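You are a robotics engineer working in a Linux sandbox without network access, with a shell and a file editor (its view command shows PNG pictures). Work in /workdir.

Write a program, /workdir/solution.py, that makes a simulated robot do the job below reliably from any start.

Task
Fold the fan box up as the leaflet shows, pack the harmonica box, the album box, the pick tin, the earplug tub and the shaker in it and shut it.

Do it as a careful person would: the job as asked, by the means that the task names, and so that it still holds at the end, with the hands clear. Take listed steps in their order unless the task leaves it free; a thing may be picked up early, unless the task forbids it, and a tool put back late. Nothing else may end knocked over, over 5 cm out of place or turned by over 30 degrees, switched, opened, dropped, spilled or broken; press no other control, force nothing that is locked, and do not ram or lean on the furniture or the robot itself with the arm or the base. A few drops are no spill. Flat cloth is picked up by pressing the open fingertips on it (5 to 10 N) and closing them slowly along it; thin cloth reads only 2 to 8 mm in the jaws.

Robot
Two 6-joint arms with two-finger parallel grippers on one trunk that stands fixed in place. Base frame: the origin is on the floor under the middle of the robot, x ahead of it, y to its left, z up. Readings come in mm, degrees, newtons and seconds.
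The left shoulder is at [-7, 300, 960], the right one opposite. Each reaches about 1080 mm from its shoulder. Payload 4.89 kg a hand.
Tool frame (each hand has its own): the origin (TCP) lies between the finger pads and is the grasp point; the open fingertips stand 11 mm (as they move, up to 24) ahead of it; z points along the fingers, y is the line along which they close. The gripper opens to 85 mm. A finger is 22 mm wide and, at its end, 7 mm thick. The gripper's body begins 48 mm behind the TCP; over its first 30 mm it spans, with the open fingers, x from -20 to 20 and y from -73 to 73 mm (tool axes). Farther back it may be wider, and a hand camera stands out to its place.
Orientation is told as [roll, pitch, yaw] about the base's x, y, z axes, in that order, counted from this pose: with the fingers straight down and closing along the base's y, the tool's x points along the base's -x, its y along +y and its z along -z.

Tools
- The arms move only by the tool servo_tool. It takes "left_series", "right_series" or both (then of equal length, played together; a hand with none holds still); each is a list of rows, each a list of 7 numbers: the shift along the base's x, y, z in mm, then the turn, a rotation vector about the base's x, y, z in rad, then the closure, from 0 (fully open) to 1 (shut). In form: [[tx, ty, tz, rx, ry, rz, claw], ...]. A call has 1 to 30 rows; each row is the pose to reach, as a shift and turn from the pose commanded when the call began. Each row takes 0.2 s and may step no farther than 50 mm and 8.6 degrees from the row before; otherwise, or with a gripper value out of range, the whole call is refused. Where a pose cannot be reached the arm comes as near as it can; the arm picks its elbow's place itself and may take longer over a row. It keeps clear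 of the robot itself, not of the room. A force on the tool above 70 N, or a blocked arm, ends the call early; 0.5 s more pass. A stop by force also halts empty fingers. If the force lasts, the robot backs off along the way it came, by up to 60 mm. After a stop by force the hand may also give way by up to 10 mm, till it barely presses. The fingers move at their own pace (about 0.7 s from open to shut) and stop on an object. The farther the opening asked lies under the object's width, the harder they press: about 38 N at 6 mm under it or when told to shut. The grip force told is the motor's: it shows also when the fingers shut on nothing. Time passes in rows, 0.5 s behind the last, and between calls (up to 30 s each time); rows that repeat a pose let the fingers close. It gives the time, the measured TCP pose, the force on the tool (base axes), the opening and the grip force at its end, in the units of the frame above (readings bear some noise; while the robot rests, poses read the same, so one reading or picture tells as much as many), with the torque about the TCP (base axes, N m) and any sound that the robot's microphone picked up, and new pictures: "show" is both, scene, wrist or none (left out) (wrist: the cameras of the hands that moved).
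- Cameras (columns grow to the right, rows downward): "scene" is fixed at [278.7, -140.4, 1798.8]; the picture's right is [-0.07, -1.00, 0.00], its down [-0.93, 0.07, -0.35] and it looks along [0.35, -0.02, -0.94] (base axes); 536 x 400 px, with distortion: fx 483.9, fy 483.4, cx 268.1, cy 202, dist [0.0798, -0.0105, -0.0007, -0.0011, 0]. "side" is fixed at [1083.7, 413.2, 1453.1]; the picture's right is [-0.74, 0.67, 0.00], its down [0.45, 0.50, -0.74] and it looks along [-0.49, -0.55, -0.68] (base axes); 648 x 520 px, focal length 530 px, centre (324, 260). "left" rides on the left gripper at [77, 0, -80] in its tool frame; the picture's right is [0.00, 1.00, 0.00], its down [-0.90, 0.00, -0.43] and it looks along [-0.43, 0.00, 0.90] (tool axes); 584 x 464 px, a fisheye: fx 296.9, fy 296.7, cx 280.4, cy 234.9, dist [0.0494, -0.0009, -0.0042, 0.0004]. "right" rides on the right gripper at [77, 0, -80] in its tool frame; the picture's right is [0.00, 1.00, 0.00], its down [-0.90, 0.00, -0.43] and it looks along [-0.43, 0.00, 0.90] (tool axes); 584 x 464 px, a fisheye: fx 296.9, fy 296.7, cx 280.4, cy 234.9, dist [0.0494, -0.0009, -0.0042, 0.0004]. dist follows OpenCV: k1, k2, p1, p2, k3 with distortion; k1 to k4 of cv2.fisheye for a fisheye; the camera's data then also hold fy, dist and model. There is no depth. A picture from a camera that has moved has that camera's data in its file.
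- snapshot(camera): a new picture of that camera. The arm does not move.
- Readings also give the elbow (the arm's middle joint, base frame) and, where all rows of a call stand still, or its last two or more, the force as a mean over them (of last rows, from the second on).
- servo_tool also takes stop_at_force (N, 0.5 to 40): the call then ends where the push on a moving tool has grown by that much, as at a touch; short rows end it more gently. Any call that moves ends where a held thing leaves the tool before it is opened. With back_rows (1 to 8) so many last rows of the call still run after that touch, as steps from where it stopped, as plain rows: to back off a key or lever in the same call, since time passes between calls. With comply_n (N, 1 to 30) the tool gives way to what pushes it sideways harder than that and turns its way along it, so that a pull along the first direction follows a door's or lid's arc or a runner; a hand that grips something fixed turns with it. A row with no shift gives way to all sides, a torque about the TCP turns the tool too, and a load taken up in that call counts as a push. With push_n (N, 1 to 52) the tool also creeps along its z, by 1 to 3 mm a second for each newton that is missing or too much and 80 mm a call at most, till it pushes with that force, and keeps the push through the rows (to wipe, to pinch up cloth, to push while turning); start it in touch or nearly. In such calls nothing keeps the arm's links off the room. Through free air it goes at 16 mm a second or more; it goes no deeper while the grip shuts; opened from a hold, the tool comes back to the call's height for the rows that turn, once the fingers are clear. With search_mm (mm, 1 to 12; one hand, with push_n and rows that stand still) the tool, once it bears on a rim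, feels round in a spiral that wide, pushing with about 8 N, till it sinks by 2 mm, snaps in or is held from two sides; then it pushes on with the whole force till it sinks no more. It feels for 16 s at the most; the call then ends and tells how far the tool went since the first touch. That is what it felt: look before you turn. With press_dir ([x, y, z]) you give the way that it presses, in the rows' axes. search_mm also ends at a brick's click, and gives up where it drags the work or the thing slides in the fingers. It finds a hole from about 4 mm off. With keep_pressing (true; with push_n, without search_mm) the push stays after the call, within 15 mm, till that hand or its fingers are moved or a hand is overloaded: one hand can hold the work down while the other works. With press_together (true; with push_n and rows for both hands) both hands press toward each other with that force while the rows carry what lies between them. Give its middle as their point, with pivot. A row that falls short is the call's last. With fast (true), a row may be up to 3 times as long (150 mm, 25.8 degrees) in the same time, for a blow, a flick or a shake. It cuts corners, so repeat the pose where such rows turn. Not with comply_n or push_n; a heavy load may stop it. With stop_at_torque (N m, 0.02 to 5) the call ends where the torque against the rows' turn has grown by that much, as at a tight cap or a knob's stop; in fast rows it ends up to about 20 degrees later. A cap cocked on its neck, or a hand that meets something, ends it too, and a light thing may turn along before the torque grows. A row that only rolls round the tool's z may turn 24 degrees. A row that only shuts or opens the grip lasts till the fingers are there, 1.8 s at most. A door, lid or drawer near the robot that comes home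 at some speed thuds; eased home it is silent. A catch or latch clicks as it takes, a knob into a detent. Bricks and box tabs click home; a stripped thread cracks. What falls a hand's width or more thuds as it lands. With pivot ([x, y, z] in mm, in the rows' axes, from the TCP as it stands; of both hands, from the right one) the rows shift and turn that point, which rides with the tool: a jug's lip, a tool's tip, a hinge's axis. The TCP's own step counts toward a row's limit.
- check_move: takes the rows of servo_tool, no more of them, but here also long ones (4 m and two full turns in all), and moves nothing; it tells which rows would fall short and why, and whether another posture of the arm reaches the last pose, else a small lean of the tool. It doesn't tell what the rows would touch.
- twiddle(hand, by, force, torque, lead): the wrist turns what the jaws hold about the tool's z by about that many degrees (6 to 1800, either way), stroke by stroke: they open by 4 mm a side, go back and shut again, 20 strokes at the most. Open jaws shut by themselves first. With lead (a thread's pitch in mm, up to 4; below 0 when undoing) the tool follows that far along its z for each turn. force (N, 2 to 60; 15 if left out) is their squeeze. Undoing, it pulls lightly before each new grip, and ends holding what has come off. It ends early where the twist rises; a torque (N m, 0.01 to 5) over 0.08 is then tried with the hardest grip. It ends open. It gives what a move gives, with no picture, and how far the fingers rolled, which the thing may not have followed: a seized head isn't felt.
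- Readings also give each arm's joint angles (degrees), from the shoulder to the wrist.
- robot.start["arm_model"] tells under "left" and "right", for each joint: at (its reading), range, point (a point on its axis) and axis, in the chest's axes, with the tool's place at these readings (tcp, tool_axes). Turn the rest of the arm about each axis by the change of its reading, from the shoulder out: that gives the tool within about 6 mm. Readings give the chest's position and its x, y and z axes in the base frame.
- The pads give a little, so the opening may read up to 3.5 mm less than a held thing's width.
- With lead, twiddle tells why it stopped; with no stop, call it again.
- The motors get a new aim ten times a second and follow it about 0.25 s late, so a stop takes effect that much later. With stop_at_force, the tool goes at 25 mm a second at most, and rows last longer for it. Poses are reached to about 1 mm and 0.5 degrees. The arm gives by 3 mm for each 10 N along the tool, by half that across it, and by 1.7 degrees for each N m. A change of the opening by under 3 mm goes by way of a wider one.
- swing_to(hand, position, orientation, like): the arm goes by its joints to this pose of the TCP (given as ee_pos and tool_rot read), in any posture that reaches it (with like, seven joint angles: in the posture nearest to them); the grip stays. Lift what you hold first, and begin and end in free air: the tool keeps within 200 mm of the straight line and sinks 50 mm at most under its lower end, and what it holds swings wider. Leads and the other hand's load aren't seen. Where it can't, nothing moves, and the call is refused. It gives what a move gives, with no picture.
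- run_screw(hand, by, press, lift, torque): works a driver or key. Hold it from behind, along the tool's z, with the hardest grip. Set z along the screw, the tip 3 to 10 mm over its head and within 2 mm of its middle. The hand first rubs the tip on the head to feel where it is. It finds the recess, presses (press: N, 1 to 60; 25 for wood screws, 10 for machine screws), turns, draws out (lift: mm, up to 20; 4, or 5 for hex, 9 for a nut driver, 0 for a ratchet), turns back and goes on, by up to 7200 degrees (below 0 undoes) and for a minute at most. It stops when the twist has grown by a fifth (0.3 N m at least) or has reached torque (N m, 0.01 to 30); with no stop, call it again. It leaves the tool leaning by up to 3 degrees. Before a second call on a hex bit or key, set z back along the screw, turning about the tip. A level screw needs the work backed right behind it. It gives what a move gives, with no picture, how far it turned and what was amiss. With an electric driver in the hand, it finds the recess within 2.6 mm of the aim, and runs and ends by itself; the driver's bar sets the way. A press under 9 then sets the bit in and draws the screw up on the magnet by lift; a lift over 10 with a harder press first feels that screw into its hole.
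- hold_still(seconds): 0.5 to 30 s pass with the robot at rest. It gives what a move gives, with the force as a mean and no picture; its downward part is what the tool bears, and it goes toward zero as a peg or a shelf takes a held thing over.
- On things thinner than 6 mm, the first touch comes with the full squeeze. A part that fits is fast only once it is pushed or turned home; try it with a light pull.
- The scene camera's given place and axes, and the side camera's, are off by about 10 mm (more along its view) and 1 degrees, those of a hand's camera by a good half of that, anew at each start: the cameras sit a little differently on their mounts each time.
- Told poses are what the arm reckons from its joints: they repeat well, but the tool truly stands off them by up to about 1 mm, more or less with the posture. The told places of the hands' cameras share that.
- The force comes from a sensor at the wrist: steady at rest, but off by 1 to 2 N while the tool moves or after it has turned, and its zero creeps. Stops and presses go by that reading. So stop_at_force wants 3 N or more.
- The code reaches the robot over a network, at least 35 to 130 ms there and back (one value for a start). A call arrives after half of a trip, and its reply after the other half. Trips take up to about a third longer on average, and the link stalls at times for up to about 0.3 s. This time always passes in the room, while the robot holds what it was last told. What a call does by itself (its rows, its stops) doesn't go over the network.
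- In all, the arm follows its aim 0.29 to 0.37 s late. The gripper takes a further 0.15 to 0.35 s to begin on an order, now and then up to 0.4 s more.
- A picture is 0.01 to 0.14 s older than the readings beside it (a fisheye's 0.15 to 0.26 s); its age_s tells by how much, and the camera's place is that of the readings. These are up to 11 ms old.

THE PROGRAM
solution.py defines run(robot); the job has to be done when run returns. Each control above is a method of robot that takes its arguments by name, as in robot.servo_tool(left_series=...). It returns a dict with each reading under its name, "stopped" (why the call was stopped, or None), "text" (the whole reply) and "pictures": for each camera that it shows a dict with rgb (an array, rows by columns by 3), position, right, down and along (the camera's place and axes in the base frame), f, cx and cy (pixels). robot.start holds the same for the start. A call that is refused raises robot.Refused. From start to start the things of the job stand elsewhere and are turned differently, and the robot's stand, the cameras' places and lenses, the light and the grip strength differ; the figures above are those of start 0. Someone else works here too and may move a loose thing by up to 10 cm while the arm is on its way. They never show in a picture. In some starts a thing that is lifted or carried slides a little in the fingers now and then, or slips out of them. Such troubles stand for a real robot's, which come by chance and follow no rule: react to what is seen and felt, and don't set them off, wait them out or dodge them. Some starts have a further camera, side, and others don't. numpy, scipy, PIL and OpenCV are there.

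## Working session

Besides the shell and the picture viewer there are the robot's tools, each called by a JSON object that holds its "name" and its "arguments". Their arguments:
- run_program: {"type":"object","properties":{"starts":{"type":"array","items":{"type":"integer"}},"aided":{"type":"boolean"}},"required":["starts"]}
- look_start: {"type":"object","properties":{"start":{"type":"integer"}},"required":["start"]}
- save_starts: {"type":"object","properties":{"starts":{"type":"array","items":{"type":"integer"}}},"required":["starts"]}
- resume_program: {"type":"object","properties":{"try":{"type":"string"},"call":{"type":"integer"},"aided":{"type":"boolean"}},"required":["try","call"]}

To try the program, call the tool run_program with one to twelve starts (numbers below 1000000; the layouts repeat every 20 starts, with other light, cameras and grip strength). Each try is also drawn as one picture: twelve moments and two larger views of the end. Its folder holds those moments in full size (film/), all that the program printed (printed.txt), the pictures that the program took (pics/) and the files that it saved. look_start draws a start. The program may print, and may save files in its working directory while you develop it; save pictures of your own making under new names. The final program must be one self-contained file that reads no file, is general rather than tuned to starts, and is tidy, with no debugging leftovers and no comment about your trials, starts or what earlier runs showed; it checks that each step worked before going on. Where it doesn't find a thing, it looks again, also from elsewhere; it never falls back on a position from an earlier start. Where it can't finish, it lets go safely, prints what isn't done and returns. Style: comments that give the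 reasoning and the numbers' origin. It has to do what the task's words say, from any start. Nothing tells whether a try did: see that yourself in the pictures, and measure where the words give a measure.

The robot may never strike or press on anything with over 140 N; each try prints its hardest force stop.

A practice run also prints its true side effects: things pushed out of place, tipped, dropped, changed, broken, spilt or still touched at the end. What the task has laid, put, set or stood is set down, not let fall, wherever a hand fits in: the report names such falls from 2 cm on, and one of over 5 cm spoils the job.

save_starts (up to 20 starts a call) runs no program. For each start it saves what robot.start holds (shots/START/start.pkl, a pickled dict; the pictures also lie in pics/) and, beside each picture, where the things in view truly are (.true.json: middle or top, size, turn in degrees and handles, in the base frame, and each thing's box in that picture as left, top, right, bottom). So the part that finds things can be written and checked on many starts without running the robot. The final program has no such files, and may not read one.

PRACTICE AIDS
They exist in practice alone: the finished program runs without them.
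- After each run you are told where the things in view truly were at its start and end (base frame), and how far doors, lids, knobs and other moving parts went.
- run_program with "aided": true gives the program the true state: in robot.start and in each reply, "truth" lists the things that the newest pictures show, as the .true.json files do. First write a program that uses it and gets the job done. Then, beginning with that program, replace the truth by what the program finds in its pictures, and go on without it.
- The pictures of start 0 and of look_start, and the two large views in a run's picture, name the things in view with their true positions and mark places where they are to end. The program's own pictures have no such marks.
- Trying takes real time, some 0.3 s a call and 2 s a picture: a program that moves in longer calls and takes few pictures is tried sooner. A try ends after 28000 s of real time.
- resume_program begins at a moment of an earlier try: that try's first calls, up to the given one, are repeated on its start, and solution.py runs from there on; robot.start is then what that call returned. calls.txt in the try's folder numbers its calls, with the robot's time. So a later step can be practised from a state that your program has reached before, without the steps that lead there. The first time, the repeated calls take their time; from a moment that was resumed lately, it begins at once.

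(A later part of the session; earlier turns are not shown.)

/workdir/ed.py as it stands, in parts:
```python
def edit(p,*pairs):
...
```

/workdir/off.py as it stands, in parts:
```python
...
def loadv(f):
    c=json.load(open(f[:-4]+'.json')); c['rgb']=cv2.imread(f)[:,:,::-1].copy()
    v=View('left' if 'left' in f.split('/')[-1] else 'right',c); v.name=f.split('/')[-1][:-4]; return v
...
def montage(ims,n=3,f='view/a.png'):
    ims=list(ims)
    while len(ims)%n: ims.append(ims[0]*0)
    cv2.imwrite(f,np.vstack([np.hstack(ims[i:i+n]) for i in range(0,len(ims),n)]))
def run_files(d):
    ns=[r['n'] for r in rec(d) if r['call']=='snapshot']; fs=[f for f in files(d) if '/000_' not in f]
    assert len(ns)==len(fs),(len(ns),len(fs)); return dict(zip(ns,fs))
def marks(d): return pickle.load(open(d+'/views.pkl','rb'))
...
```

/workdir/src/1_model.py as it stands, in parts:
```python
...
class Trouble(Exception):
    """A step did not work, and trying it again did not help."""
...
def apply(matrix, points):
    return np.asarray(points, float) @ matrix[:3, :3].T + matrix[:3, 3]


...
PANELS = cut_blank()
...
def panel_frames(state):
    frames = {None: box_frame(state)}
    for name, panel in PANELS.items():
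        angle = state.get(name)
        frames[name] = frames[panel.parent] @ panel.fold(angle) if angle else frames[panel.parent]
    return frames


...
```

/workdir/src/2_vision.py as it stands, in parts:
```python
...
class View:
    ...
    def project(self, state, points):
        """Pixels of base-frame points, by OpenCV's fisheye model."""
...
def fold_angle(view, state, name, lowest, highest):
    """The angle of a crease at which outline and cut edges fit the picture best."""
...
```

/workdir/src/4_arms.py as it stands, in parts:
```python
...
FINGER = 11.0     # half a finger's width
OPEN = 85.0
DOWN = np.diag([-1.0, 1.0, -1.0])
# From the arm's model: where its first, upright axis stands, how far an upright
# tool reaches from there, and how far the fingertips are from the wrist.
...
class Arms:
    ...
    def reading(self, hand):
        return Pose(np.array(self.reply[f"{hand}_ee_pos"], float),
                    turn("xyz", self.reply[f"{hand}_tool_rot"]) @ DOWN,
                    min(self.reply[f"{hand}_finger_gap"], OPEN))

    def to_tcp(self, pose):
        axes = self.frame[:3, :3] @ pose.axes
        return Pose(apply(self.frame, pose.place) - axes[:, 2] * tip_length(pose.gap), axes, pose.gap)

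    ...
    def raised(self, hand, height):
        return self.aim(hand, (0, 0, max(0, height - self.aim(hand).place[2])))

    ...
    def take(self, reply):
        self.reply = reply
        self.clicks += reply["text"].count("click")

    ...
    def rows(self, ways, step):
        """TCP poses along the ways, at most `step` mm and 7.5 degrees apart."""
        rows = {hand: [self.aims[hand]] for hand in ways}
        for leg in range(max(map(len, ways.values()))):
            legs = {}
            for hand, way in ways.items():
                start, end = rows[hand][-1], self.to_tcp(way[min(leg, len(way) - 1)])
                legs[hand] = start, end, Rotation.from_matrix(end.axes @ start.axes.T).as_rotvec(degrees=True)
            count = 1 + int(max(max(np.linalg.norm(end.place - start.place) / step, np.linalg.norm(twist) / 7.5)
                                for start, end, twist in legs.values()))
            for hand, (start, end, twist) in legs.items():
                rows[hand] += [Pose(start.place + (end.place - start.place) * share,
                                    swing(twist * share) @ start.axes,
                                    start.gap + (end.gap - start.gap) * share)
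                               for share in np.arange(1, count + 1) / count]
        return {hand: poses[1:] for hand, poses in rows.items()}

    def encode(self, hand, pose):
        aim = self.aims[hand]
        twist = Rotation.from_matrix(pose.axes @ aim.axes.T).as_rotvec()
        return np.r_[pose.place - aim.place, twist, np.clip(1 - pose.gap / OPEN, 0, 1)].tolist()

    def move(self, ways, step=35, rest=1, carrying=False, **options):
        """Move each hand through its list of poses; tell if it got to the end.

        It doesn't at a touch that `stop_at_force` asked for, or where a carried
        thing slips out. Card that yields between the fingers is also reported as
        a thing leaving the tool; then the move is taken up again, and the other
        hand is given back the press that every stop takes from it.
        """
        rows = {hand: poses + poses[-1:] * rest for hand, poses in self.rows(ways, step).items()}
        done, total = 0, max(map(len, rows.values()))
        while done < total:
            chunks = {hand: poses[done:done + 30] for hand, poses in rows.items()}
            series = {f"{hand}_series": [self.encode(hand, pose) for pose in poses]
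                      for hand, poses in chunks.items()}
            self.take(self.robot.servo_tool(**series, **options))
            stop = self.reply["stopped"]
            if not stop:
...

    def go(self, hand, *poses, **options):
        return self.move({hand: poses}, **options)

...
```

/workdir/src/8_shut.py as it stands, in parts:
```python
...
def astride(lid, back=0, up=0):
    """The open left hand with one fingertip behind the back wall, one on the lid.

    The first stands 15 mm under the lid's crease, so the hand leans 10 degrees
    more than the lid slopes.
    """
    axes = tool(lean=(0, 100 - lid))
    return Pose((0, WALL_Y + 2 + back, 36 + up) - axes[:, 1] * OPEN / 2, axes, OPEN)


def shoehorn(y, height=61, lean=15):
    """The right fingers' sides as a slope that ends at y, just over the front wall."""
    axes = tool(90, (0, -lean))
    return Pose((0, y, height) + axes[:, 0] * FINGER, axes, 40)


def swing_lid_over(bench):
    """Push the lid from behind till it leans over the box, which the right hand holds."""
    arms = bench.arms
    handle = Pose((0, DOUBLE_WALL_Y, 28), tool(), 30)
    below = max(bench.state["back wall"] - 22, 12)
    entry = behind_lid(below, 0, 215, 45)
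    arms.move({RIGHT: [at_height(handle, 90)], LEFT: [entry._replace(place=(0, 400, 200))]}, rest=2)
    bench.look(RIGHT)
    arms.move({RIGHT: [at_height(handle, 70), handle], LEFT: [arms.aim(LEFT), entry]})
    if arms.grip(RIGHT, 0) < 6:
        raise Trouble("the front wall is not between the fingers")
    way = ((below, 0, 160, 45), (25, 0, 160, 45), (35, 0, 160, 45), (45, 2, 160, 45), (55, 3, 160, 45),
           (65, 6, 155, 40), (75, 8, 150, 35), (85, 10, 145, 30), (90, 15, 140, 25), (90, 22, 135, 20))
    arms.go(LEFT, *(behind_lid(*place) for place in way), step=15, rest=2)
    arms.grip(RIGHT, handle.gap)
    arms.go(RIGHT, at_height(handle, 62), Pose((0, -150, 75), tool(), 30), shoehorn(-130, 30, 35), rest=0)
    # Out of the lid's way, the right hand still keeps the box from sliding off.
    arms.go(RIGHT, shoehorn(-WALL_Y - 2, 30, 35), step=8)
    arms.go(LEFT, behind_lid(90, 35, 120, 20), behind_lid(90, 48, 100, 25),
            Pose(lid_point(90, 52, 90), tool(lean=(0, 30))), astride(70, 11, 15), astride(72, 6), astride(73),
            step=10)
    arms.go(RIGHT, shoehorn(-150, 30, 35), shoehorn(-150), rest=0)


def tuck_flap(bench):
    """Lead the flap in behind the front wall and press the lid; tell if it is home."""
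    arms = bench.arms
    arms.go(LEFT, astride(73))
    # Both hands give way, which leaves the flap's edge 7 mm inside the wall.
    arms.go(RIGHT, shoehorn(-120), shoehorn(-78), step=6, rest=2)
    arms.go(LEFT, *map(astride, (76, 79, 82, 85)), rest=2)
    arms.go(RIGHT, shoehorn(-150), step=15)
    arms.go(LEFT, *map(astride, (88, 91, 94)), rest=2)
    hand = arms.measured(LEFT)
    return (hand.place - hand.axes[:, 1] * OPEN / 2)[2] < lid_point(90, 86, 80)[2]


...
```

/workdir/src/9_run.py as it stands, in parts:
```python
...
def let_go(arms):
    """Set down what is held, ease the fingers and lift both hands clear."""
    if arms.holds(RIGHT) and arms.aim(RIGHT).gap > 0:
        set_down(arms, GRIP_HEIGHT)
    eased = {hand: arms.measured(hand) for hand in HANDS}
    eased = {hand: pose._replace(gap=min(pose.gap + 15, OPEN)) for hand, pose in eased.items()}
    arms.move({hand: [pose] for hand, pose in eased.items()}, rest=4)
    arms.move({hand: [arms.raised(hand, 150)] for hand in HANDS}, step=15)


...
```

```bash
cd /workdir && cat src/1_model.py src/2_vision.py src/3_things.py
```

```text
"""Fold the fan box as its leaflet shows, pack five things in it and shut it.

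Lengths are in mm, angles in degrees, forces in N. Most places are told in the
box frame: its origin lies on the table under the middle of the box's floor,
x points away from the robot, y from the front wall toward the lid, z up.
A hand's place is that of its fingertips, since they do the folding.
"""
import re
from collections import namedtuple

import cv2
import numpy as np
from scipy.spatial.transform import Rotation

LEFT, RIGHT = HANDS = ("left", "right")
OTHER = {LEFT: RIGHT, RIGHT: LEFT}
NEAR, FAR = -1, 1    # the sign of x
FRONT, BACK = -1, 1  # the sign of y


class Trouble(Exception):
    """A step did not work, and trying it again did not help."""


# ------------------------------------------------------------------ geometry

def turn(axis, degrees):
    return Rotation.from_euler(axis, degrees, degrees=True).as_matrix()


def swing(vector):
    """The rotation matrix of a rotation vector in degrees."""
    return cv2.Rodrigues(np.radians(np.asarray(vector, float)))[0]


def frame(origin, axes):
    matrix = np.eye(4)
    matrix[:3, :3], matrix[:3, 3] = axes, origin
    return matrix


def level_frame(x, y, z, yaw):
    return frame((x, y, z), swing((0, 0, yaw)))


def apply(matrix, points):
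    return np.asarray(points, float) @ matrix[:3, :3].T + matrix[:3, 3]


def unit(vectors):
    return vectors / (np.linalg.norm(vectors, axis=-1, keepdims=True) + 1e-9)


def polar(radius, degrees):
    return radius * np.array([np.cos(np.radians(degrees)), np.sin(np.radians(degrees))])


def span(half, step):
    """Values a step apart from about -half to half, with 0 among them."""
    count = round(half / step)
    return np.arange(-count, count + 1) * float(step)


def grid(*axes):
    return np.stack(np.meshgrid(*axes, indexing="ij"), -1).reshape(-1, len(axes))


def ramp(values, zero, one):
    return np.clip((values - zero) / (one - zero), 0, 1)


# --------------------------------------------------------------- the fan box
# Sizes were measured in rectified hand-camera pictures of the flat blank.

CARD = 2.8                     # thickness
SIDE_X, SIDE_HEIGHT = 91.5, 48.0
EAR_Y = 93.2
WALL_Y = 96.6                  # creases of the front and the back wall
TOP_Y, INNER_Y, FRONT_END = 144.4, 151.1, 197.5
DOUBLE_WALL_Y = -93.3          # the middle of the rolled-over front wall
LID_Y = 144.8
WING_X, WING_DEPTH = 86.7, 39.8
FLAP_Y, FLAP_DEPTH = 327.5, 38.5
TABLE_Z = 740.0                # a desk's usual height; the survey measures it


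class Panel:
    """A convex piece of the blank that hangs by a crease on its parent.

    The crease lies `offset` from the origin along `outward`; a positive angle
    folds the panel up. All is told for the blank lying flat.
    """

    def __init__(self, parent, outward, offset, outline):
        self.parent = parent
        self.outward = np.array([*outward, 0.0])
        self.crease = self.outward * offset + (0, 0, CARD / 2)
        corners = cv2.convexHull(np.float32(outline))[:, 0].astype(float)
        corners = np.c_[corners, np.full(len(corners), CARD / 2)]
        sides = np.roll(corners, -1, 0) - corners
        normals = unit(np.cross(sides, (0, 0, 1)))
        # The panel as half spaces, planes @ point <= limits, to cast rays at.
        self.planes = np.vstack([normals, (0, 0, 1), (0, 0, -1)])
        self.limits = np.r_[np.sum(normals * corners, 1), CARD, 0]
        # Points 5 mm apart along the rim, each with its outward normal.
        counts = np.maximum(np.linalg.norm(sides, axis=1) // 5, 1).astype(int)
        shares = np.concatenate([(np.arange(n) + 0.5) / n for n in counts])
        self.rim = np.repeat(corners, counts, 0) + np.repeat(sides, counts, 0) * shares[:, None]
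        self.normals = np.repeat(normals, counts, 0)

    def fold(self, angle):
        axes = swing(np.cross(self.outward, (0, 0, 1)) * angle)
        return frame(self.crease - axes @ self.crease, axes)


def cut_blank():
    """All panels by name, each after its parent."""
    def across(*half):
        return [(sign * x, y) for x, y in half for sign in (NEAR, FAR)]

    flap_end = FLAP_Y + FLAP_DEPTH
    panels = {
        "floor": Panel(None, (0, 1), 0, across((SIDE_X, -WALL_Y), (SIDE_X, WALL_Y))),
        "front wall": Panel("floor", (0, -1), WALL_Y, across((SIDE_X, -WALL_Y), (SIDE_X, -TOP_Y))),
        "wall top": Panel("front wall", (0, -1), TOP_Y, across((88.5, -TOP_Y), (88.5, -INNER_Y))),
        "inner wall": Panel("wall top", (0, -1), INNER_Y, across((88.5, -INNER_Y), (85.7, -FRONT_END))),
        "back wall": Panel("floor", (0, 1), WALL_Y, across((SIDE_X, WALL_Y), (SIDE_X, LID_Y))),
        "lid": Panel("back wall", (0, 1), LID_Y, across((WING_X, LID_Y), (WING_X, FLAP_Y))),
        "flap": Panel("lid", (0, 1), FLAP_Y, across((81.5, FLAP_Y), (76.8, 347), (70, flap_end))),
    }
    top, tip = SIDE_X + SIDE_HEIGHT, WING_X + WING_DEPTH
    side = [(SIDE_X, -94.5), (top, -94.5), (top, 94.5), (SIDE_X, 94.5)]
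    wing = [(WING_X, 150.5), (102, 156), (113, 168.5), (121.5, 183), (tip, 196), (tip, 304), (WING_X, 319.5)]
    tab = [(34, -FRONT_END), (66, -FRONT_END), (64, -200.3), (36, -200.3)]
    for x in (NEAR, FAR):
        panels["side", x] = Panel("floor", (x, 0), SIDE_X, np.multiply(side, (x, 1)))
        panels["wing", x] = Panel("lid", (x, 0), WING_X, np.multiply(wing, (x, 1)))
        panels["tab", x] = Panel("inner wall", (0, -1), FRONT_END, np.multiply(tab, (x, 1)))
        for y, end in ((FRONT, 153.5), (BACK, 148)):
            ear = [(94, EAR_Y), (137.5, EAR_Y), (137.5, end - 18), (127.5, end), (94, end)]
            panels["ear", x, y] = Panel(("side", x), (0, y), EAR_Y, np.multiply(ear, (x, y)))
    return panels


PANELS = cut_blank()
PLACE_KEYS = ("x", "y", "z", "yaw")


def box_frame(state):
    """A state maps PLACE_KEYS, the creases and the camera errors to numbers."""
    return level_frame(*(state[key] for key in PLACE_KEYS))


def panel_frames(state):
    frames = {None: box_frame(state)}
    for name, panel in PANELS.items():
        angle = state.get(name)
        frames[name] = frames[panel.parent] @ panel.fold(angle) if angle else frames[panel.parent]
    return frames


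def first_hit(frames, eye, targets):
    """Where rays first meet the box: 0 at the eye, 1 at the target, inf if never."""
    nearest = np.full(len(targets), np.inf)
    for name, panel in PANELS.items():
        inverse = np.linalg.inv(frames[name])
        start = apply(inverse, eye)
        rates = (apply(inverse, targets) - start) @ panel.planes.T + 1e-12
        times = (panel.limits - panel.planes @ start) / rates
        enter = np.where(rates < 0, times, 0).max(1)
        leave = np.where(rates > 0, times, np.inf).min(1)
        nearest = np.where(enter < leave, np.minimum(nearest, enter), nearest)
    return nearest


def silhouette(frames, eye):
    """The points of the box that stand out against the background from the eye.

    Gives their panels' numbers, their places on the flat blank, and in the base
    frame the direction of their edge and that toward the background. Slits
    under 6 mm are left out: they show shadow, not the table.
    """
    owners, flat, world, along = [], [], [], []
    for number, (name, panel) in enumerate(PANELS.items()):
        for face in (-CARD / 2, CARD / 2):
            owners.append(np.full(len(panel.rim), number))
            flat.append(panel.rim + (0, 0, face))
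            world.append(apply(frames[name], flat[-1]))
            along.append(np.cross(panel.normals, (0, 0, 1)) @ frames[name][:3, :3].T)
    owners, flat, world, along = map(np.concatenate, (owners, flat, world, along))
    across = unit(np.cross(along, world - eye))
    free = {by: np.isinf(first_hit(frames, eye, world + by * across)) for by in (-6, -0.1, 0.1, 6)}
    sign = 1 * (free[0.1] & free[6]) - 1 * (free[-0.1] & free[-6])
    keep = sign != 0
    return owners[keep], flat[keep], along[keep], (across * sign[:, None])[keep]


def in_world(frames, owners, flat):
    matrices = np.array([frames[name] for name in PANELS])[owners]
    return np.einsum("nij,nj->ni", matrices[:, :3, :3], flat) + matrices[:, :3, 3]


# ------------------------------------------------------------------ pictures

def sample(image, pixels):
    """The image's values at (column, row) pairs; 0 outside it."""
    flat = np.float32(np.clip(pixels, -9, 9999)).reshape(-1, 2)
    padded = np.pad(flat, ((0, 1024 - len(flat) % 1024), (0, 0))).reshape(-1, 1024, 2)
    values = cv2.remap(image, padded, None, cv2.INTER_LINEAR)
    return values.ravel()[:len(flat)].reshape(np.shape(pixels)[:-1])


class View:
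    """A picture with its camera, and what its colours tell.

    Cast and brightness differ from picture to picture, so each colour is taken
    as a log ratio to the green table top in the same picture: `warm` for red
    over green, `yellow` for green over blue, `light` for green alone. Card then
    reads about (0.37, 0.11, 0.2), and the table spreads by 0.06 about zero.
    """

    def __init__(self, camera, picture):
        self.camera, self.lens = camera, picture
        self.told = frame(picture["position"],
                          np.transpose([picture[key] for key in ("right", "down", "along")]))
        rgb = np.float32(picture["rgb"])
        # 6 grey levels are added so that the grain in black gives no colour.
        red, green, blue = cv2.split(np.log(cv2.GaussianBlur(rgb, (0, 0), 0.8) + 6))
        warm, yellow = red - green, green - blue
        greenish = (warm < -0.03) & (yellow > -0.03) & (yellow - warm > 0.22) & (green > 3.9)
        if greenish.sum() < 500:
            greenish = warm <= np.percentile(warm, 1)
        self.warm, self.yellow, self.light = (
            channel - np.median(channel[greenish]) for channel in (warm, yellow, green))
        lit = ramp(self.light, -1.5, -1.1)
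        self.table = lit * ramp(np.hypot(self.warm, 0.6 * self.yellow), 0.2, 0.12)
        self.card = ramp(self.light, -1.1, -0.8) * ramp(self.warm, 0.22, 0.3) * ramp(self.yellow, -0.06, 0.02)
        # Linear in the table's share of a pixel: 1 on the table, 0 on card of
        # any brightness. Its steepest rise is the edge, to a fraction of a pixel.
        balanced = rgb / np.median(rgb[greenish], axis=0)
        self.share = (1.45 * balanced[..., 1] - balanced[..., 0]) / 0.45
        # A cut edge shows the card's flutes as a row of small dark holes.
        holes = cv2.morphologyEx(self.light, cv2.MORPH_BLACKHAT, np.ones((9, 9)))
        self.flutes = cv2.GaussianBlur(ramp(holes, 0.1, 0.5) * ramp(self.light + holes, -1.0, -0.7), (0, 0), 1.5)

    def pose(self, state):
        """The camera's frame, with the error of its mount taken out."""
        error = [state.get((self.camera, axis), 0.0) for axis in range(6)]
        return self.told @ frame(error[:3], swing(error[3:]))

    def eye(self, state):
        return self.pose(state)[:3, 3]

    def project(self, state, points):
        """Pixels of base-frame points, by OpenCV's fisheye model."""
        x, y, z = np.moveaxis(apply(np.linalg.inv(self.pose(state)), points), -1, 0)
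        radius = np.hypot(x, y) + 1e-9
        angle = np.arctan2(radius, z)
        scale = angle * np.polyval([*self.lens["dist"][::-1], 1], np.minimum(angle, 1.6) ** 2) / radius
        return np.stack([self.lens["f"] * x * scale + self.lens["cx"],
                         self.lens["fy"] * y * scale + self.lens["cy"]], -1)


# ----------------------------------------------------------- finding the box

Edges = namedtuple("Edges", "view owners flat normals pixels missed")


def match_edges(view, state, reach):
    """Look up to `reach` pixels across the box's outline for card next to table.

    `missed` counts the points where the picture plainly says otherwise. Points
    behind the fingers or in front of the room's floor count neither way.
    """
    frames = panel_frames(state)
    owners, flat, along, outward = silhouette(frames, view.eye(state))
    world = in_world(frames, owners, flat)
    pixels = view.project(state, world)
    tangents = unit(view.project(state, world + along) - pixels)
    normals = tangents[:, ::-1] * (1, -1)
    normals *= np.sign(np.sum(normals * (view.project(state, world + outward) - pixels), 1))[:, None]
    steps = span(reach, 0.5)

    def profile(image, ahead):
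        line = pixels[:, None] + normals[:, None] * (steps + ahead)[:, None]
        return np.mean([sample(image, line + tangents[:, None] * by) for by in (-1.5, 0, 1.5)], 0)

    # The dark cut edge of the card may be 6 pixels wide; card lies behind it.
    inside = np.maximum(profile(view.card, -3), profile(view.card, -8))
    plausible = (profile(view.table, 3) > 0.6) & (profile(view.table, -3) < 0.4) & (inside > 0.5)
    rise = np.maximum(profile(view.share, 0.75) - profile(view.share, -0.75), 0)
    best = np.argmax(rise * plausible, 1)
    weights = rise ** 2 * (np.abs(steps - steps[best, None]) <= 1.5) + 1e-9
    offsets = weights @ steps / weights.sum(1)
    found = (rise * plausible).max(1) > 0.08
    missed = ~found & (sample(view.table, pixels - 4 * normals) > 0.6)
    pixels = pixels + normals * offsets[:, None]
    return Edges(view, owners[found], flat[found], normals[found], pixels[found], missed.sum())


def edge_errors(matches, state):
    frames = panel_frames(state)
    return np.concatenate([
        np.sum((m.view.project(state, in_world(frames, m.owners, m.flat)) - m.pixels) * m.normals, 1)
        for m in matches])


Fit = namedtuple("Fit", "state count share")


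def fit_outline(views, state, spreads, reaches=(12, 6, 3)):
    """Adjust the state's entries named in `spreads` till the outline fits.

    Each spread says how far that entry may be off. Gauss-Newton steps with
    Cauchy weights keep stray edges from counting. The fit tells how many
    points of the outline, and what share of them, agree within 1.5 pixels.
    """
    keys, scales = list(spreads), np.array(list(spreads.values()), float)
    start = np.array([state.get(key, 0.0) for key in keys])

    def changed(change):
        return {**state, **dict(zip(keys, start + change * scales))}

    change = np.zeros(len(keys))
    for reach in reaches:
        matches = [match_edges(view, changed(change), reach) for view in views]
        errors = edge_errors(matches, changed(change))
        slopes = np.transpose([edge_errors(matches, changed(change + 0.01 * nudge)) - errors
                               for nudge in np.eye(len(keys))]) / 0.01
        for _ in range(8):
            weighted = slopes.T / (1 + (4 * errors / reach) ** 2)
            step = np.linalg.solve(weighted @ slopes + np.eye(len(keys)), -weighted @ errors - change)
            change, errors = change + step, errors + slopes @ step
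    count = int(np.sum(np.abs(errors) < 1.5))
    return Fit(changed(change), count, count / (len(errors) + sum(m.missed for m in matches) + 1))


def rim_score(view, state, inner, outer):
    """Gains where card lies just inside a rim and table outside; loses at table inside."""
    inner, outer = view.project(state, inner), view.project(state, outer)
    return np.sum(sample(view.card, inner) * sample(view.table, outer) - sample(view.table, inner), -1)


def rims(frames, outward, names=PANELS):
    return np.vstack([apply(frames[name], PANELS[name].rim + outward * PANELS[name].normals) for name in names])


def search_box(views, state, distance, degrees):
    """Try places and turns round the given one, coarse to fine; give the best."""
    frames = panel_frames({**state, "x": 0, "y": 0, "z": 0, "yaw": 0})
    for step in (24, 8, 3):
        depth = max(0.7 * step, 4)
        pairs = np.array([rims(frames, by)[::6] for by in (-depth, depth)])
        places = grid(span(distance, step), span(distance, step), [0]) + box_frame(state)[:3, 3]
        # 0.22 degrees move the blank's ends, 260 mm from its middle, by 1 mm.
        yaws = state["yaw"] + span(degrees, 0.22 * step)
        scores = np.array([
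            sum(rim_score(view, state, *(pairs @ turn("z", yaw).T)[:, None] + places[:, None]) for view in views)
            for yaw in yaws])
        yaw, place = np.unravel_index(scores.argmax(), scores.shape)
        state = {**state, "x": places[place, 0], "y": places[place, 1], "yaw": yaws[yaw]}
        distance, degrees = 1.4 * step, 0.35 * step
    return state


def fold_angle(view, state, name, lowest, highest):
    """The angle of a crease at which outline and cut edges fit the picture best."""
    panel, eye = PANELS[name], view.eye(state)
    cut = panel.normals @ panel.outward > -0.9
    # A panel that hangs on this one unfolded turns with it.
    names = [name] + [other for other in PANELS if PANELS[other].parent == name and not state.get(other)]

    def score(angle):
        frames = panel_frames({**state, name: angle})
        rim = apply(frames[name], panel.rim[cut])
        facing = np.sum(panel.normals[cut] @ frames[name][:3, :3].T * unit(eye - rim), 1)
        flutes = sample(view.flutes, view.project(state, rim)) @ (facing > 0.2)
        return 3 * flutes + rim_score(view, state, rims(frames, -3, names), rims(frames, 3, names))

    return max(np.arange(lowest, highest + 1, 2.0), key=score)


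def table_corner(views, state):
    """The base-frame x of the table's near edge and y of its right end."""
    xs, ys = state["x"] + span(350, 2), state["y"] + span(850, 2)
    points = grid(xs, ys, [state["z"]]).reshape(len(xs), len(ys), 3)
    green = np.max([sample(view.table, view.project(state, points)) for view in views], 0)
    # 8 mm of wood frame the green.
    return [places[np.argmax(shares > 0.3 * shares.max())] - 8
            for places, shares in ((xs, green.mean(1)), (ys, green.mean(0)))]


# -------------------------------------------------------- finding the things

def is_white(view):
    return (view.warm > 0.14) & (view.warm + view.yellow < 0.34) & (view.light > -0.15)


def is_blue(view):
    return (view.yellow < -0.3) & (view.warm < 0.12) & (view.light > -1.3)


def is_red(view):
    return (view.warm - view.yellow > 0.7) & (view.yellow > -0.22)


def is_orange(view):
    return (view.warm + view.yellow + 0.8 * view.light > 0.85) & (view.warm > 0.47) & (view.yellow > 0.12)


def is_brown(view):
    """Shaded card is as warm as the shaker, but yellower."""
    return (view.warm > 0.46) & (np.abs(view.warm - view.yellow - 0.5) < 0.16) & (view.yellow > 0)


Thing = namedtuple("Thing", "name length width height colour place")

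# Each lies with its length along x at its place in the box frame. The rows are
# 16 mm apart, to let a finger in, and stay 12 mm clear of where wings and flap
# go. They are filled from the back, so that nothing is carried over another.
THINGS = (
    Thing("harmonica box", 106, 31, 23, is_blue, (-14, 62)),
    Thing("shaker", 75, 28, 22, is_brown, (-32, 16)),
    Thing("earplug tub", 42, 42, 21, is_orange, (52, 16)),
    Thing("album box", 70, 45, 18, is_white, (-37, -38)),
    Thing("pick tin", 58, 40, 18, is_red, (43, -40)),
)


def is_round(thing):
    return thing.length == thing.width


def rectangle(half_x, half_y):
    """Points along a level rectangle's rim."""
    shares = np.linspace(-1, 1, 13)
    return np.vstack([grid(shares, (-1, 1), [0]), grid((-1, 1), shares, [0])]) * (half_x, half_y, 0)


def footprint(thing):
    if is_round(thing):
        return np.array([(*polar(thing.width / 2, angle), 0) for angle in range(0, 360, 15)])
    return rectangle(thing.length / 2, thing.width / 2)


def cover(points, xs, ys):
    """A map over xs and ys that is 1 inside the points' convex hull."""
    cells = (points[:, :2] - (xs[0], ys[0])) / (xs[1] - xs[0])
    image = np.zeros((len(xs), len(ys)), np.uint8)
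    cv2.fillConvexPoly(image, cv2.convexHull(np.int32(16 * cells[:, ::-1])), 255, cv2.LINE_AA, 4)
    return np.float32(image) / 255


def grow(mask, cells):
    return cv2.dilate(mask, cv2.getStructuringElement(cv2.MORPH_ELLIPSE, (2 * cells + 1,) * 2))


def find_thing(view, state, thing, area, askew=False):
    """The thing's frame, if it lies in view in the area (x0, x1, y0, y1); else None.

    The picture is laid flat at the height of the thing's top. Its shape is tried
    at all places and turns; the best few are then fitted finely, sides included.
    A thing that may lie `askew`, as after a fall, need not fill that shape.
    """
    own = np.float32(thing.colour(view))
    white = np.float32(is_white(view))  # all five bear white print
    coloured = np.any([other.colour(view) for other in THINGS], 0)
    # Where brown or orange blurs into green, a thin seam looks like card.
    ground = np.maximum(view.table, cv2.morphologyEx(view.card * ~coloured, cv2.MORPH_OPEN, np.ones((5, 5))))
    evidence = np.maximum(own, 0.4 * white) - ground
    eye, top = view.eye(state), state["z"] + thing.height + CARD / 2

    def flattened(xs, ys, *images):
        pixels = view.project(state, grid(xs, ys, [top]).reshape(len(xs), len(ys), 3))
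        return [sample(image, pixels) for image in images]

    def fitted(guess):
        xs, ys = guess[0] + span(90, 0.75), guess[1] + span(90, 0.75)
        maps = flattened(xs, ys, evidence, own, np.maximum(own, white), ground)

        def outline(x, y, yaw):
            upper = apply(level_frame(x, y, top, yaw), footprint(thing))
            lower = eye + (upper - eye) * (eye[2] - top) / (eye[2] - top + thing.height)
            return cover(np.vstack([upper, lower]), xs, ys)

        for size in (4, 4, 4, 2, 2, 2, 1, 1, 1, 0.5, 0.5):
            for nudge in np.eye(3) * size:
                guess = max((guess, guess + nudge, guess - nudge), key=lambda g: np.sum(outline(*g) * maps[0]))
        inside = outline(*guess)
        around = grow(inside, 9) - grow(inside, 3)
        _, own_in, known_in, ground_in = (np.average(image, weights=inside) for image in maps)
        _, _, known_out, ground_out = (np.average(image, weights=around) for image in maps)
        # The tub's orange is only a rim round its label. Ground must lie all
        # round, which rules out the drawings on the leaflet.
        slack = 0.2 if askew else 0
        if (own_in > (0.12 if is_round(thing) else 0.45 - slack) and known_in > 0.5 - slack
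                and ground_in < 0.17 + slack and known_out < 0.3 + slack and ground_out > 0.4 - slack):
            return level_frame(*guess[:2], state["z"], guess[2])
        return None

    xs, ys = np.arange(*area[:2], 3.0), np.arange(*area[2:], 3.0)
    flat, = flattened(xs, ys, evidence)
    yaws = [0] if is_round(thing) else range(0, 180, 10)
    shapes = [cover(footprint(thing) @ turn("z", yaw).T, span(66, 3), span(66, 3)) for yaw in yaws]
    scores = np.array([cv2.filter2D(flat, -1, 1.5 * shape - 0.5 * grow(shape, 3)) for shape in shapes])
    for _ in range(3):
        yaw, row, column = np.unravel_index(scores.argmax(), scores.shape)
        spot = fitted(np.array([xs[row], ys[column], yaws[yaw]]))
        if spot is not None:
            return spot
        scores[:, max(row - 12, 0):row + 12, max(column - 12, 0):column + 12] = -np.inf
    return None


def clearance(points, obstacles):
    """How far the points stay from convex obstacles, seen from above."""
    hulls = [cv2.convexHull(np.float32(obstacle[:, :2])) for obstacle in obstacles]
    return min((-cv2.pointPolygonTest(hull, (x, y), True) for hull in hulls for x, y, _ in points), default=np.inf)
```

```bash
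cd /workdir && ./ll 028 13 255 330 'BW|LID|FL'; echo; ./ll 028 17 273 330 'BW|LID|FL'; ls runs/029_start11 runs/029_start11/film; cat runs/029_start11/printed.txt | tail -5
```

```text
255 swing_lid_over:1232 L[-0. 57.4 171.6] g0 F[-0.4 2.1 2.7] | LID=21 FL=48 box[475, -45, 742] 1
256 swing_lid_over:1233 R[-0.4 -93.9 27.9] g30 F[-0.2 0.1 -0. ] | LID=21 FL=48 box[475, -46, 741] 1
257 swing_lid_over:1234 R[-0. -161.2 58.1] g40 F[0.1 -0.9 -2.9] | LID=21 FL=48 box[475, -46, 741] 1
259 swing_lid_over:1236 L[-0. 66.7 56. ] g85 F[-1.3 -1.5 0.6] | BW=91 LID=65 FL=48 box[476, -55, 741] 1
260 tuck_flap:1243 L[0. 61. 55.8] g85 F[-0.9 -0.6 0. ] | BW=91 LID=66 FL=48 box[476, -59, 741] 1
261 tuck_flap:1245 L[0.6 61.5 59.6] g85 F[-3.6 2.4 9.4] R[0. -89.8 57.1] g40 F[0.4 -5.4 -5.8] | BW=84 LID=68 FL=98 box[476, -59, 741] 1
262 tuck_flap:1246 L[1.5 57.2 54.7] g85 F[-3.1 1. 16.7] R[-0.3 -90.5 56.4] g39 F[0.3 -7.1 -7.4] | BW=86 LID=77 FL=119 box[476, -58, 741] 1
263 tuck_flap:1247 R[-0.3 -160.9 58.5] g40 F[0.3 -1. -2.9] | BW=88 LID=81 FL=93 box[476, -58, 741] 1
264 tuck_flap:1248 L[-0.1 55.8 42. ] g85 F[-0.6 0.3 2.5] | BW=90 LID=91 FL=89 box[476, -58, 741] 1
266 shut:1260 L[0.1 66.4 113.4] g85 F[-0.8 -0.7 -0.9] | BW=90 LID=92 FL=88 box[476, -59, 741] 1
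267 shut:1262 L[-59.8 219.6 169.5] g85 F[-0.2 -0.7 -0.4] R[-0.2 -170.5 110.1] g0 F[-0.4 0. -0.3] | LID=92 FL=88 box[476, -59, 741] 1
 TRACK 269 shut:1264 True 95/0.98 141/0.99 err [-2.1 -0. 0.5 0.1]
 ANGLE 269 lid 88.0 true 91.7
real Wed Dec 23 04:02:28 2026 833

273 swing_lid_over:1232 L[-0.6 57.8 171.5] g0 F[-0.3 0.5 -4.6] | LID=22 FL=50 box[711, -12, 741] -1
274 swing_lid_over:1233 R[0. -93.2 28.2] g30 F[0.2 0. -0.2] | LID=21 FL=50 box[711, -13, 741] -1
275 swing_lid_over:1234 R[0.4 -160.3 58.4] g40 F[-4. -3.2 0.1] | LID=21 FL=50 box[711, -13, 741] -1
277 swing_lid_over:1236 L[-0.1 67. 56.4] g85 F[0.2 2.2 0.9] | BW=90 LID=65 FL=50 box[711, -21, 741] 0
278 tuck_flap:1243 L[-0.2 61. 55.3] g85 F[0.3 2.3 0.8] | BW=90 LID=67 FL=50 box[711, -26, 741] -1
279 tuck_flap:1245 L[0.1 61.5 60. ] g85 F[-2.6 4.6 9.6] R[-0.1 -89.4 56.7] g40 F[-4.1 -7.4 -2.7] | BW=84 LID=69 FL=99 box[711, -26, 741] 0
280 tuck_flap:1246 L[1. 57.1 55.7] g85 F[-1.7 3.3 15.5] R[-0.6 -90.2 56.1] g40 F[-3.3 -8.7 -4.4] | BW=86 LID=77 FL=119 box[712, -26, 741] 0
281 tuck_flap:1247 R[0.1 -161. 58.1] g40 F[-3.8 -3.7 -0.3] | BW=88 LID=81 FL=93 box[712, -26, 741] 0
282 tuck_flap:1248 L[-0. 56.3 42.1] g85 F[-0.3 1.4 2.9] | BW=90 LID=91 FL=89 box[712, -26, 741] 0
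284 shut:1260 L[0. 67.2 112.6] g85 F[-0. 0.4 -0.3] | BW=89 LID=92 FL=88 box[712, -26, 741] 0
285 shut:1262 L[-60.8 219.6 170. ] g85 F[-0.4 0.4 -0.5] R[0.5 -169.9 110.7] g0 F[0.4 -0.1 -1.1] | LID=92 FL=88 box[712, -26, 741] 0
 TRACK 287 shut:1264 True 109/0.99 109/0.99 err [-1.1 1.7 0.3 0.2]
 ANGLE 287 lid 88.0 true 92.2
real Wed Dec 23 04:02:29 2026 856
runs/029_start11:
calls.txt
film
film.png
log.txt
pics
printed.txt
rec.pkl
solution.py
views.pkl

runs/029_start11/film:
00_0s.png
01_28s.png
02_57s.png
03_96s.png
04_127s.png
05_161s.png
06_211s.png
07_264s.png
08_328s.png
09_462s.png
10_571s.png
11_697s.png
The fan box is folded, packed and shut.
```

View /workdir/runs/029_start11/film.png

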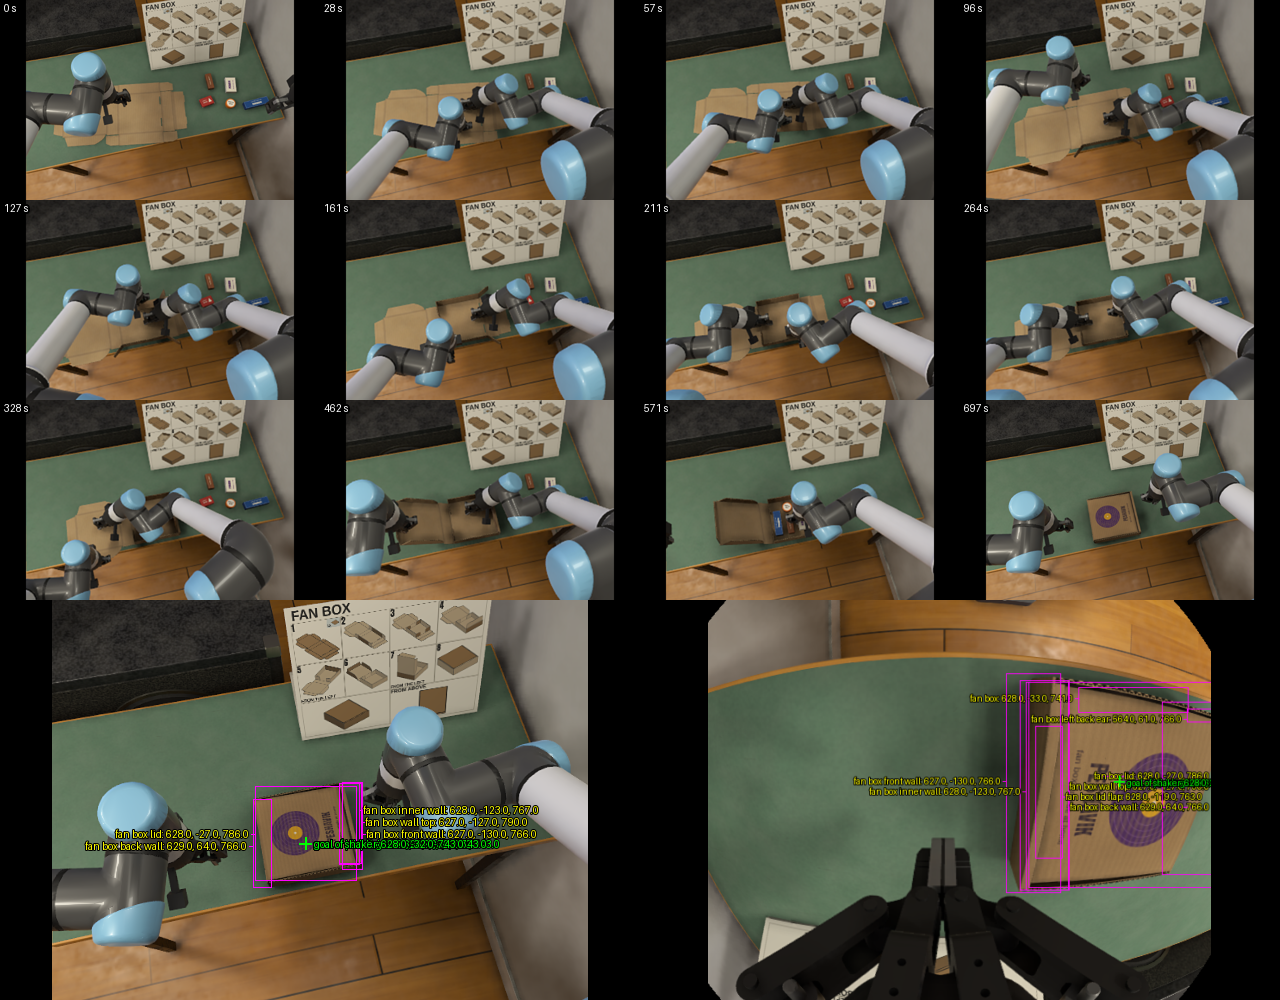

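```bash
cd /workdir && cat ed.py build && python3 - <<'E'
from ed import edit
edit('4_arms.py',
('''        """TCP poses along the ways, at most `step` mm and 7.5 degrees apart."""''','''        """Poses along these ways of the TCP, at most `step` mm and 7.5 degrees apart."""'''),
('''start, end = rows[hand][-1], self.to_tcp(way[min(leg, len(way) - 1)])''','''start, end = rows[hand][-1], way[min(leg, len(way) - 1)]'''),
(('''        rows = {hand: poses + poses[-1:] * rest for hand, poses in self.rows(ways, step).items()}''','''    def go(self'''),
'''        rows = self.rows({hand: [self.to_tcp(pose) for pose in way] for hand, way in ways.items()}, step)
        rows = {hand: poses + poses[-1:] * rest for hand, poses in rows.items()}
        stops = 0
        while any(rows.values()):
            series = {f"{hand}_series": [self.encode(hand, pose) for pose in poses[:ROWS]]
                      for hand, poses in rows.items()}
            self.take(self.robot.servo_tool(**series, **options))
            stop = self.reply["stopped"]
            if not stop:
                self.aims.update({hand: poses[:ROWS][-1] for hand, poses in rows.items()})
                rows = {hand: poses[ROWS:] for hand, poses in rows.items()}
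                continue
            row = re.search(r"in row (\\d+)", stop)
            done, stops = int(row[1]) if row else 1, stops + 1
            for hand in HANDS:
                poses = rows.get(hand, [self.aims[hand]])
                rows[hand] = poses[done:] or poses[-1:]
                self.aims[hand] = self.reading(hand)._replace(gap=rows[hand][0].gap)
            if "as was asked" in stop:
                return False
            if "left the tool" not in stop or stops > 10:
                raise Trouble(f"a move was {stop}")
            if carrying and not any(map(self.holds, ways)):
                return False
            rows = self.rows(rows, step)
        return True

'''),
('''OPEN = 85.0\n''','''OPEN = 85.0\nROWS = 30         # the most that one call takes\n'''))
edit('8_shut.py',
('''    The first stands 15 mm under the lid's crease, so the hand leans 10 degrees
    more than the lid slopes.''','''    The first is a fence, 4 mm off the wall and 15 mm under the lid's crease. So
    the hand leans 10 degrees more than the lid slopes.'''),
('WALL_Y + 2 + back, 36 + up','WALL_Y + 5.5 + back, 35 + up'),
('astride(70, 11, 15), astride(72, 6), astride(73)','astride(70, 8, 16), astride(72, 3, 1), astride(73)'),
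('''flap's edge 7 mm inside''','''flap's edge 10 mm inside'''),
('shoehorn(-78)','shoehorn(-74)'))
edit('9_run.py',('''    arms.move({hand: [arms.raised(hand, 150)] for hand in HANDS}, step=15)''','''    arms.move({hand: [arms.raised(hand, 290)] for hand in HANDS}, step=15)  # over an upright lid'''))
E
sed -n 95,135p src/4_arms.py; cat t7.py; cat t8.py; cat off.py
```

```text
def edit(p,*pairs):
    p='/workdir/src/'+p; s=open(p).read()
    for a,b in pairs:
        if isinstance(a,tuple):
            i=s.index(a[0]); j=s.index(a[1],i) if a[1] else len(s); s=s[:i]+b+s[j:]
        else:
            assert s.count(a)==1,(p,a,s.count(a)); s=s.replace(a,b)
    open(p,'w').write(s)
#!/bin/bash
# build [extra dev files]: main.py = final program; solution.py = main + extras
cd /workdir; cat src/[0-9]_*.py > main.py; cat main.py "$@" > solution.py; python3 -m py_compile solution.py
        aim = self.aims[hand]
        twist = Rotation.from_matrix(pose.axes @ aim.axes.T).as_rotvec()
        return np.r_[pose.place - aim.place, twist, np.clip(1 - pose.gap / OPEN, 0, 1)].tolist()

    def move(self, ways, step=35, rest=1, carrying=False, **options):
        """Move each hand through its list of poses; tell if it got to the end.

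        It doesn't at a touch that `stop_at_force` asked for, or where a carried
        thing slips out. Card that yields between the fingers is also reported as
        a thing leaving the tool; then the move is taken up again, and the other
        hand is given back the press that every stop takes from it.
        """
        rows = self.rows({hand: [self.to_tcp(pose) for pose in way] for hand, way in ways.items()}, step)
        rows = {hand: poses + poses[-1:] * rest for hand, poses in rows.items()}
        stops = 0
        while any(rows.values()):
            series = {f"{hand}_series": [self.encode(hand, pose) for pose in poses[:ROWS]]
                      for hand, poses in rows.items()}
            self.take(self.robot.servo_tool(**series, **options))
            stop = self.reply["stopped"]
            if not stop:
                self.aims.update({hand: poses[:ROWS][-1] for hand, poses in rows.items()})
                rows = {hand: poses[ROWS:] for hand, poses in rows.items()}
                continue
            row = re.search(r"in row (\d+)", stop)
            done, stops = int(row[1]) if row else 1, stops + 1
            for hand in HANDS:
                poses = rows.get(hand, [self.aims[hand]])
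                rows[hand] = poses[done:] or poses[-1:]
                self.aims[hand] = self.reading(hand)._replace(gap=rows[hand][0].gap)
            if "as was asked" in stop:
                return False
            if "left the tool" not in stop or stops > 10:
                raise Trouble(f"a move was {stop}")
            if carrying and not any(map(self.holds, ways)):
                return False
            rows = self.rows(rows, step)
        return True

    def go(self, hand, *poses, **options):
        return self.move({hand: poses}, **options)
from off import *
ims=[]
for d,n in (('028_start12',29),('028_start17',33),('028_start12',155),('028_start17',287),('028_start13',204),('028_start12',130)):
    d='runs/'+d; F=run_files(d); V,_=marks(d)
    c=[e for e in V if e[1]==n] or [e for e in V if abs(e[1]-n)<3]
    e=c[-1]; v=loadv(F[e[1]]); st=e[2]; im=v.lens['rgb'][:,:,::-1].copy()
    if e[0]=='angle':
        for a,col in ((90,(0,255,255)),(fold_angle(v,st,e[3],*(e[4] or (0,120))),(0,0,255))):
            for p in v.project(st,apply(panel_frames({**st,e[3]:a})[e[3]],PANELS[e[3]].rim[::2])): cv2.circle(im,tuple(np.clip(np.round(p),-999,999).astype(int)),1,col,-1)
    if e[0]=='track': im=draw(v,st)
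    ims.append(cv2.resize(im,None,fx=.8,fy=.8,interpolation=cv2.INTER_AREA))
montage(ims)
from off import *
END={0:-626,1:-626,2:-676,3:-576,4:-576,5:-676,6:-576,7:-576,8:-576,9:-626,10:-626,11:-576,12:-576,13:-676,14:-576,15:-626,16:-576,17:-576,18:-576,19:-576}
class R: pass
for i in range(20):
    R.start=pickle.load(open(f'shots/{i}/start.pkl','rb')); b=Bench(R); b.end=END[i]-8
    T={t['name']:t for f in glob.glob(f'shots/{i}/pics/*.true.json') for t in json.load(open(f))['things']}
    b.adopt(dict(x=550,y=-30,z=740,yaw=0))
    b.spots={t:level_frame(*T[t.name]['centre'][:2],740,T[t.name]['yaw']) for t in THINGS if t.name in T}
    o=[]
    for t in b.spots:
        t0=time.time(); g=plan_grip(b,t); a=np.degrees(np.arcsin(g.pose.axes[2,:2]))
        if abs(a).max()>.5 or g.width!=t.width: o.append((t.name[:3],a,g.width,round(g.pose.place[2],1).item()))
    if o: print(i,*o)
print(time.time()-t0)
for d in sorted(glob.glob('runs/028*')):
    F=run_files(d); V,_=marks(d)
    print([int(fold_angle(loadv(F[e[1]]),e[2],e[3],*(list(e[4])+[0,120][len(e[4]):]))) for e in V if e[0]=='angle'])
from main import *
import pickle,glob,json,time,sys,os
np.set_printoptions(precision=1,suppress=True,linewidth=200)
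def loadv(f):
    c=json.load(open(f[:-4]+'.json')); c['rgb']=cv2.imread(f)[:,:,::-1].copy()
    v=View('left' if 'left' in f.split('/')[-1] else 'right',c); v.name=f.split('/')[-1][:-4]; return v
def files(d): return [f for f in sorted(glob.glob(d+'/pics/*.png')) if f.endswith(('left.png','right.png'))]
def rec(d): return pickle.load(open(d+'/rec.pkl','rb'))
def true_pose(T):
    M={'left side':(-91.5,0),'right side':(91.5,0),'front wall':(0,-96.6),'back wall':(0,96.6)}
    if abs(T.get('fan box back wall',{'now':9})['now'])<1:
        M['lid']=(0,144.6)
        if abs(T.get('fan box lid',{'now':9})['now'])<1: M.update({'lid flap':(0,327.6),'left lid wing':(-86.7,236.2),'right lid wing':(86.7,236.2)})
    A=[];B=[]
    if 'fan box' in T: A=[(0,0)];B=[T['fan box']['centre'][:2]]
    for n,m in M.items():
        if 'fan box '+n in T: A.append(m);B.append(T['fan box '+n]['pivot'][:2])
    if len(A)<2: return np.full(4,np.nan)
    A=np.array(A)@[1,1j];B=np.array(B)@[1,1j]
    a=np.angle(np.sum((B-B.mean())*np.conj(A-A.mean()))); o=B.mean()-A.mean()*np.exp(1j*a)
    return np.array([o.real,o.imag,740,np.degrees(a)])
def draw(v,state,reach=4):
    im=cv2.resize(v.lens['rgb'][:,:,::-1],None,fx=1,fy=1); fr=panel_frames(state)
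    o,f,_,_=silhouette(fr,v.eye(state))
    for p in v.project(state,in_world(fr,o,f)): cv2.circle(im,tuple(np.clip(np.round(p),-999,999).astype(int)),1,(0,0,255),-1)
    for p in match_edges(v,state,reach).pixels: cv2.circle(im,tuple(np.round(p).astype(int)),1,(255,255,0),-1)
    cv2.putText(im,v.name,(5,18),0,.6,(0,255,255),2)
    return im
def montage(ims,n=3,f='view/a.png'):
    ims=list(ims)
    while len(ims)%n: ims.append(ims[0]*0)
    cv2.imwrite(f,np.vstack([np.hstack(ims[i:i+n]) for i in range(0,len(ims),n)]))
def run_files(d):
    ns=[r['n'] for r in rec(d) if r['call']=='snapshot']; fs=[f for f in files(d) if '/000_' not in f]
    assert len(ns)==len(fs),(len(ns),len(fs)); return dict(zip(ns,fs))
def marks(d): return pickle.load(open(d+'/views.pkl','rb'))
def fk(m,q):
    M=np.eye(4); out=[]
    for p,a,at,x in zip(m['point'],m['axis'],m['at'],q):
        out.append((apply(M,p)+(0,0,960),M[:3,:3]@a))
        R=swing(np.array(a)*(x-at)); M=M@frame(p-R@p,R)
    return out
```

```bash
cd /workdir && ./build dev.py && ./sm 029 && cat > t7.py <<'E'
from off import *
ims=[]
for d in sorted(glob.glob('runs/029*'))[:3]:
    F=run_files(d); V,_=marks(d)
    for e in V:
        if e[0]=='angle' and e[3][0]=='wing':
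            v=loadv(F[e[1]]); st=e[2]; im=v.lens['rgb'][:,:,::-1].copy()
            for a,col in ((94,(0,255,255)),(fold_angle(v,st,e[3],0,120),(0,0,255))):
                for p in v.project(st,apply(panel_frames({**st,e[3]:a})[e[3]],PANELS[e[3]].rim[::2])): cv2.circle(im,tuple(np.clip(np.round(p),-999,999).astype(int)),1,col,-1)
            ims.append(im)
montage(ims[::2]+ims[1::2])
E
python3 t7.py
```

```text
== runs/029_start11
 ! 111 ['row 4 (right hand): the held thing left the tool; ! 119 ['heard: click, click', 'row 9 (right hand): the held thing left the tool; ! 301 ['row 5 (left hand): the held thing left the tool;
side -1 94/94.4 ;side 1 92/91.9 ;ear 1 1 92/93.4 ;ear -1 1 92/92.2 ;ear 1 -1 92/91.9 ;ear -1 -1 92/93.2 ;wing -1 116/96.6 WRONG;wing 1 94/94.8 ;flap 54/54.7 ;back wall 38/38.2 ;lid 90/93.4 ;
== runs/029_start12
 ! 120 ['heard: click, click']; ! 313 ['row 6 (left hand): the held thing left the tool;
side -1 94/93.6 ;side 1 90/90.7 ;ear 1 1 92/91.9 ;ear -1 1 92/92.2 ;ear 1 -1 92/91.3 ;ear -1 -1 92/92.1 ;wing -1 110/93.9 WRONG;wing 1 90/92.1 ;flap 52/53.3 ;back wall 36/36.4 ;lid 90/93.8 ;
== runs/029_start7
TROUBLE Refused('row 1 steps farther than a row can; nothing moved')
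 ! 111 ['row 4 (right hand): the held thing left the tool; ! 119 ['heard: click, click', 'row 9 (right hand): the held thing left the tool; ! 347 ['row 4 (left hand): the held thing left the tool;
side -1 94/93.5 ;side 1 92/91.7 ;ear 1 1 92/92.4 ;ear -1 1 92/92.2 ;ear 1 -1 92/93.2 ;ear -1 -1 90/91.6 ;wing -1 116/95.3 WRONG;wing 1 92/92.8 ;flap 54/54.5 ;back wall 38/38.1 ;
== runs/029_start9
 ! 120 ['heard: click, click']; ! 326 ['row 5 (left hand): the held thing left the tool; ! 328 ['row 4 (left hand): the held thing left the tool;
side -1 94/93.9 ;side 1 92/92.8 ;ear 1 1 92/92.3 ;ear -1 1 90/90.9 ;ear 1 -1 92/92.0 ;ear -1 -1 90/92.4 ;wing -1 96/94.6 ;wing 1 92/92.5 ;flap 52/52.8 ;back wall 36/36.7 ;lid 88/94.4 ;
```

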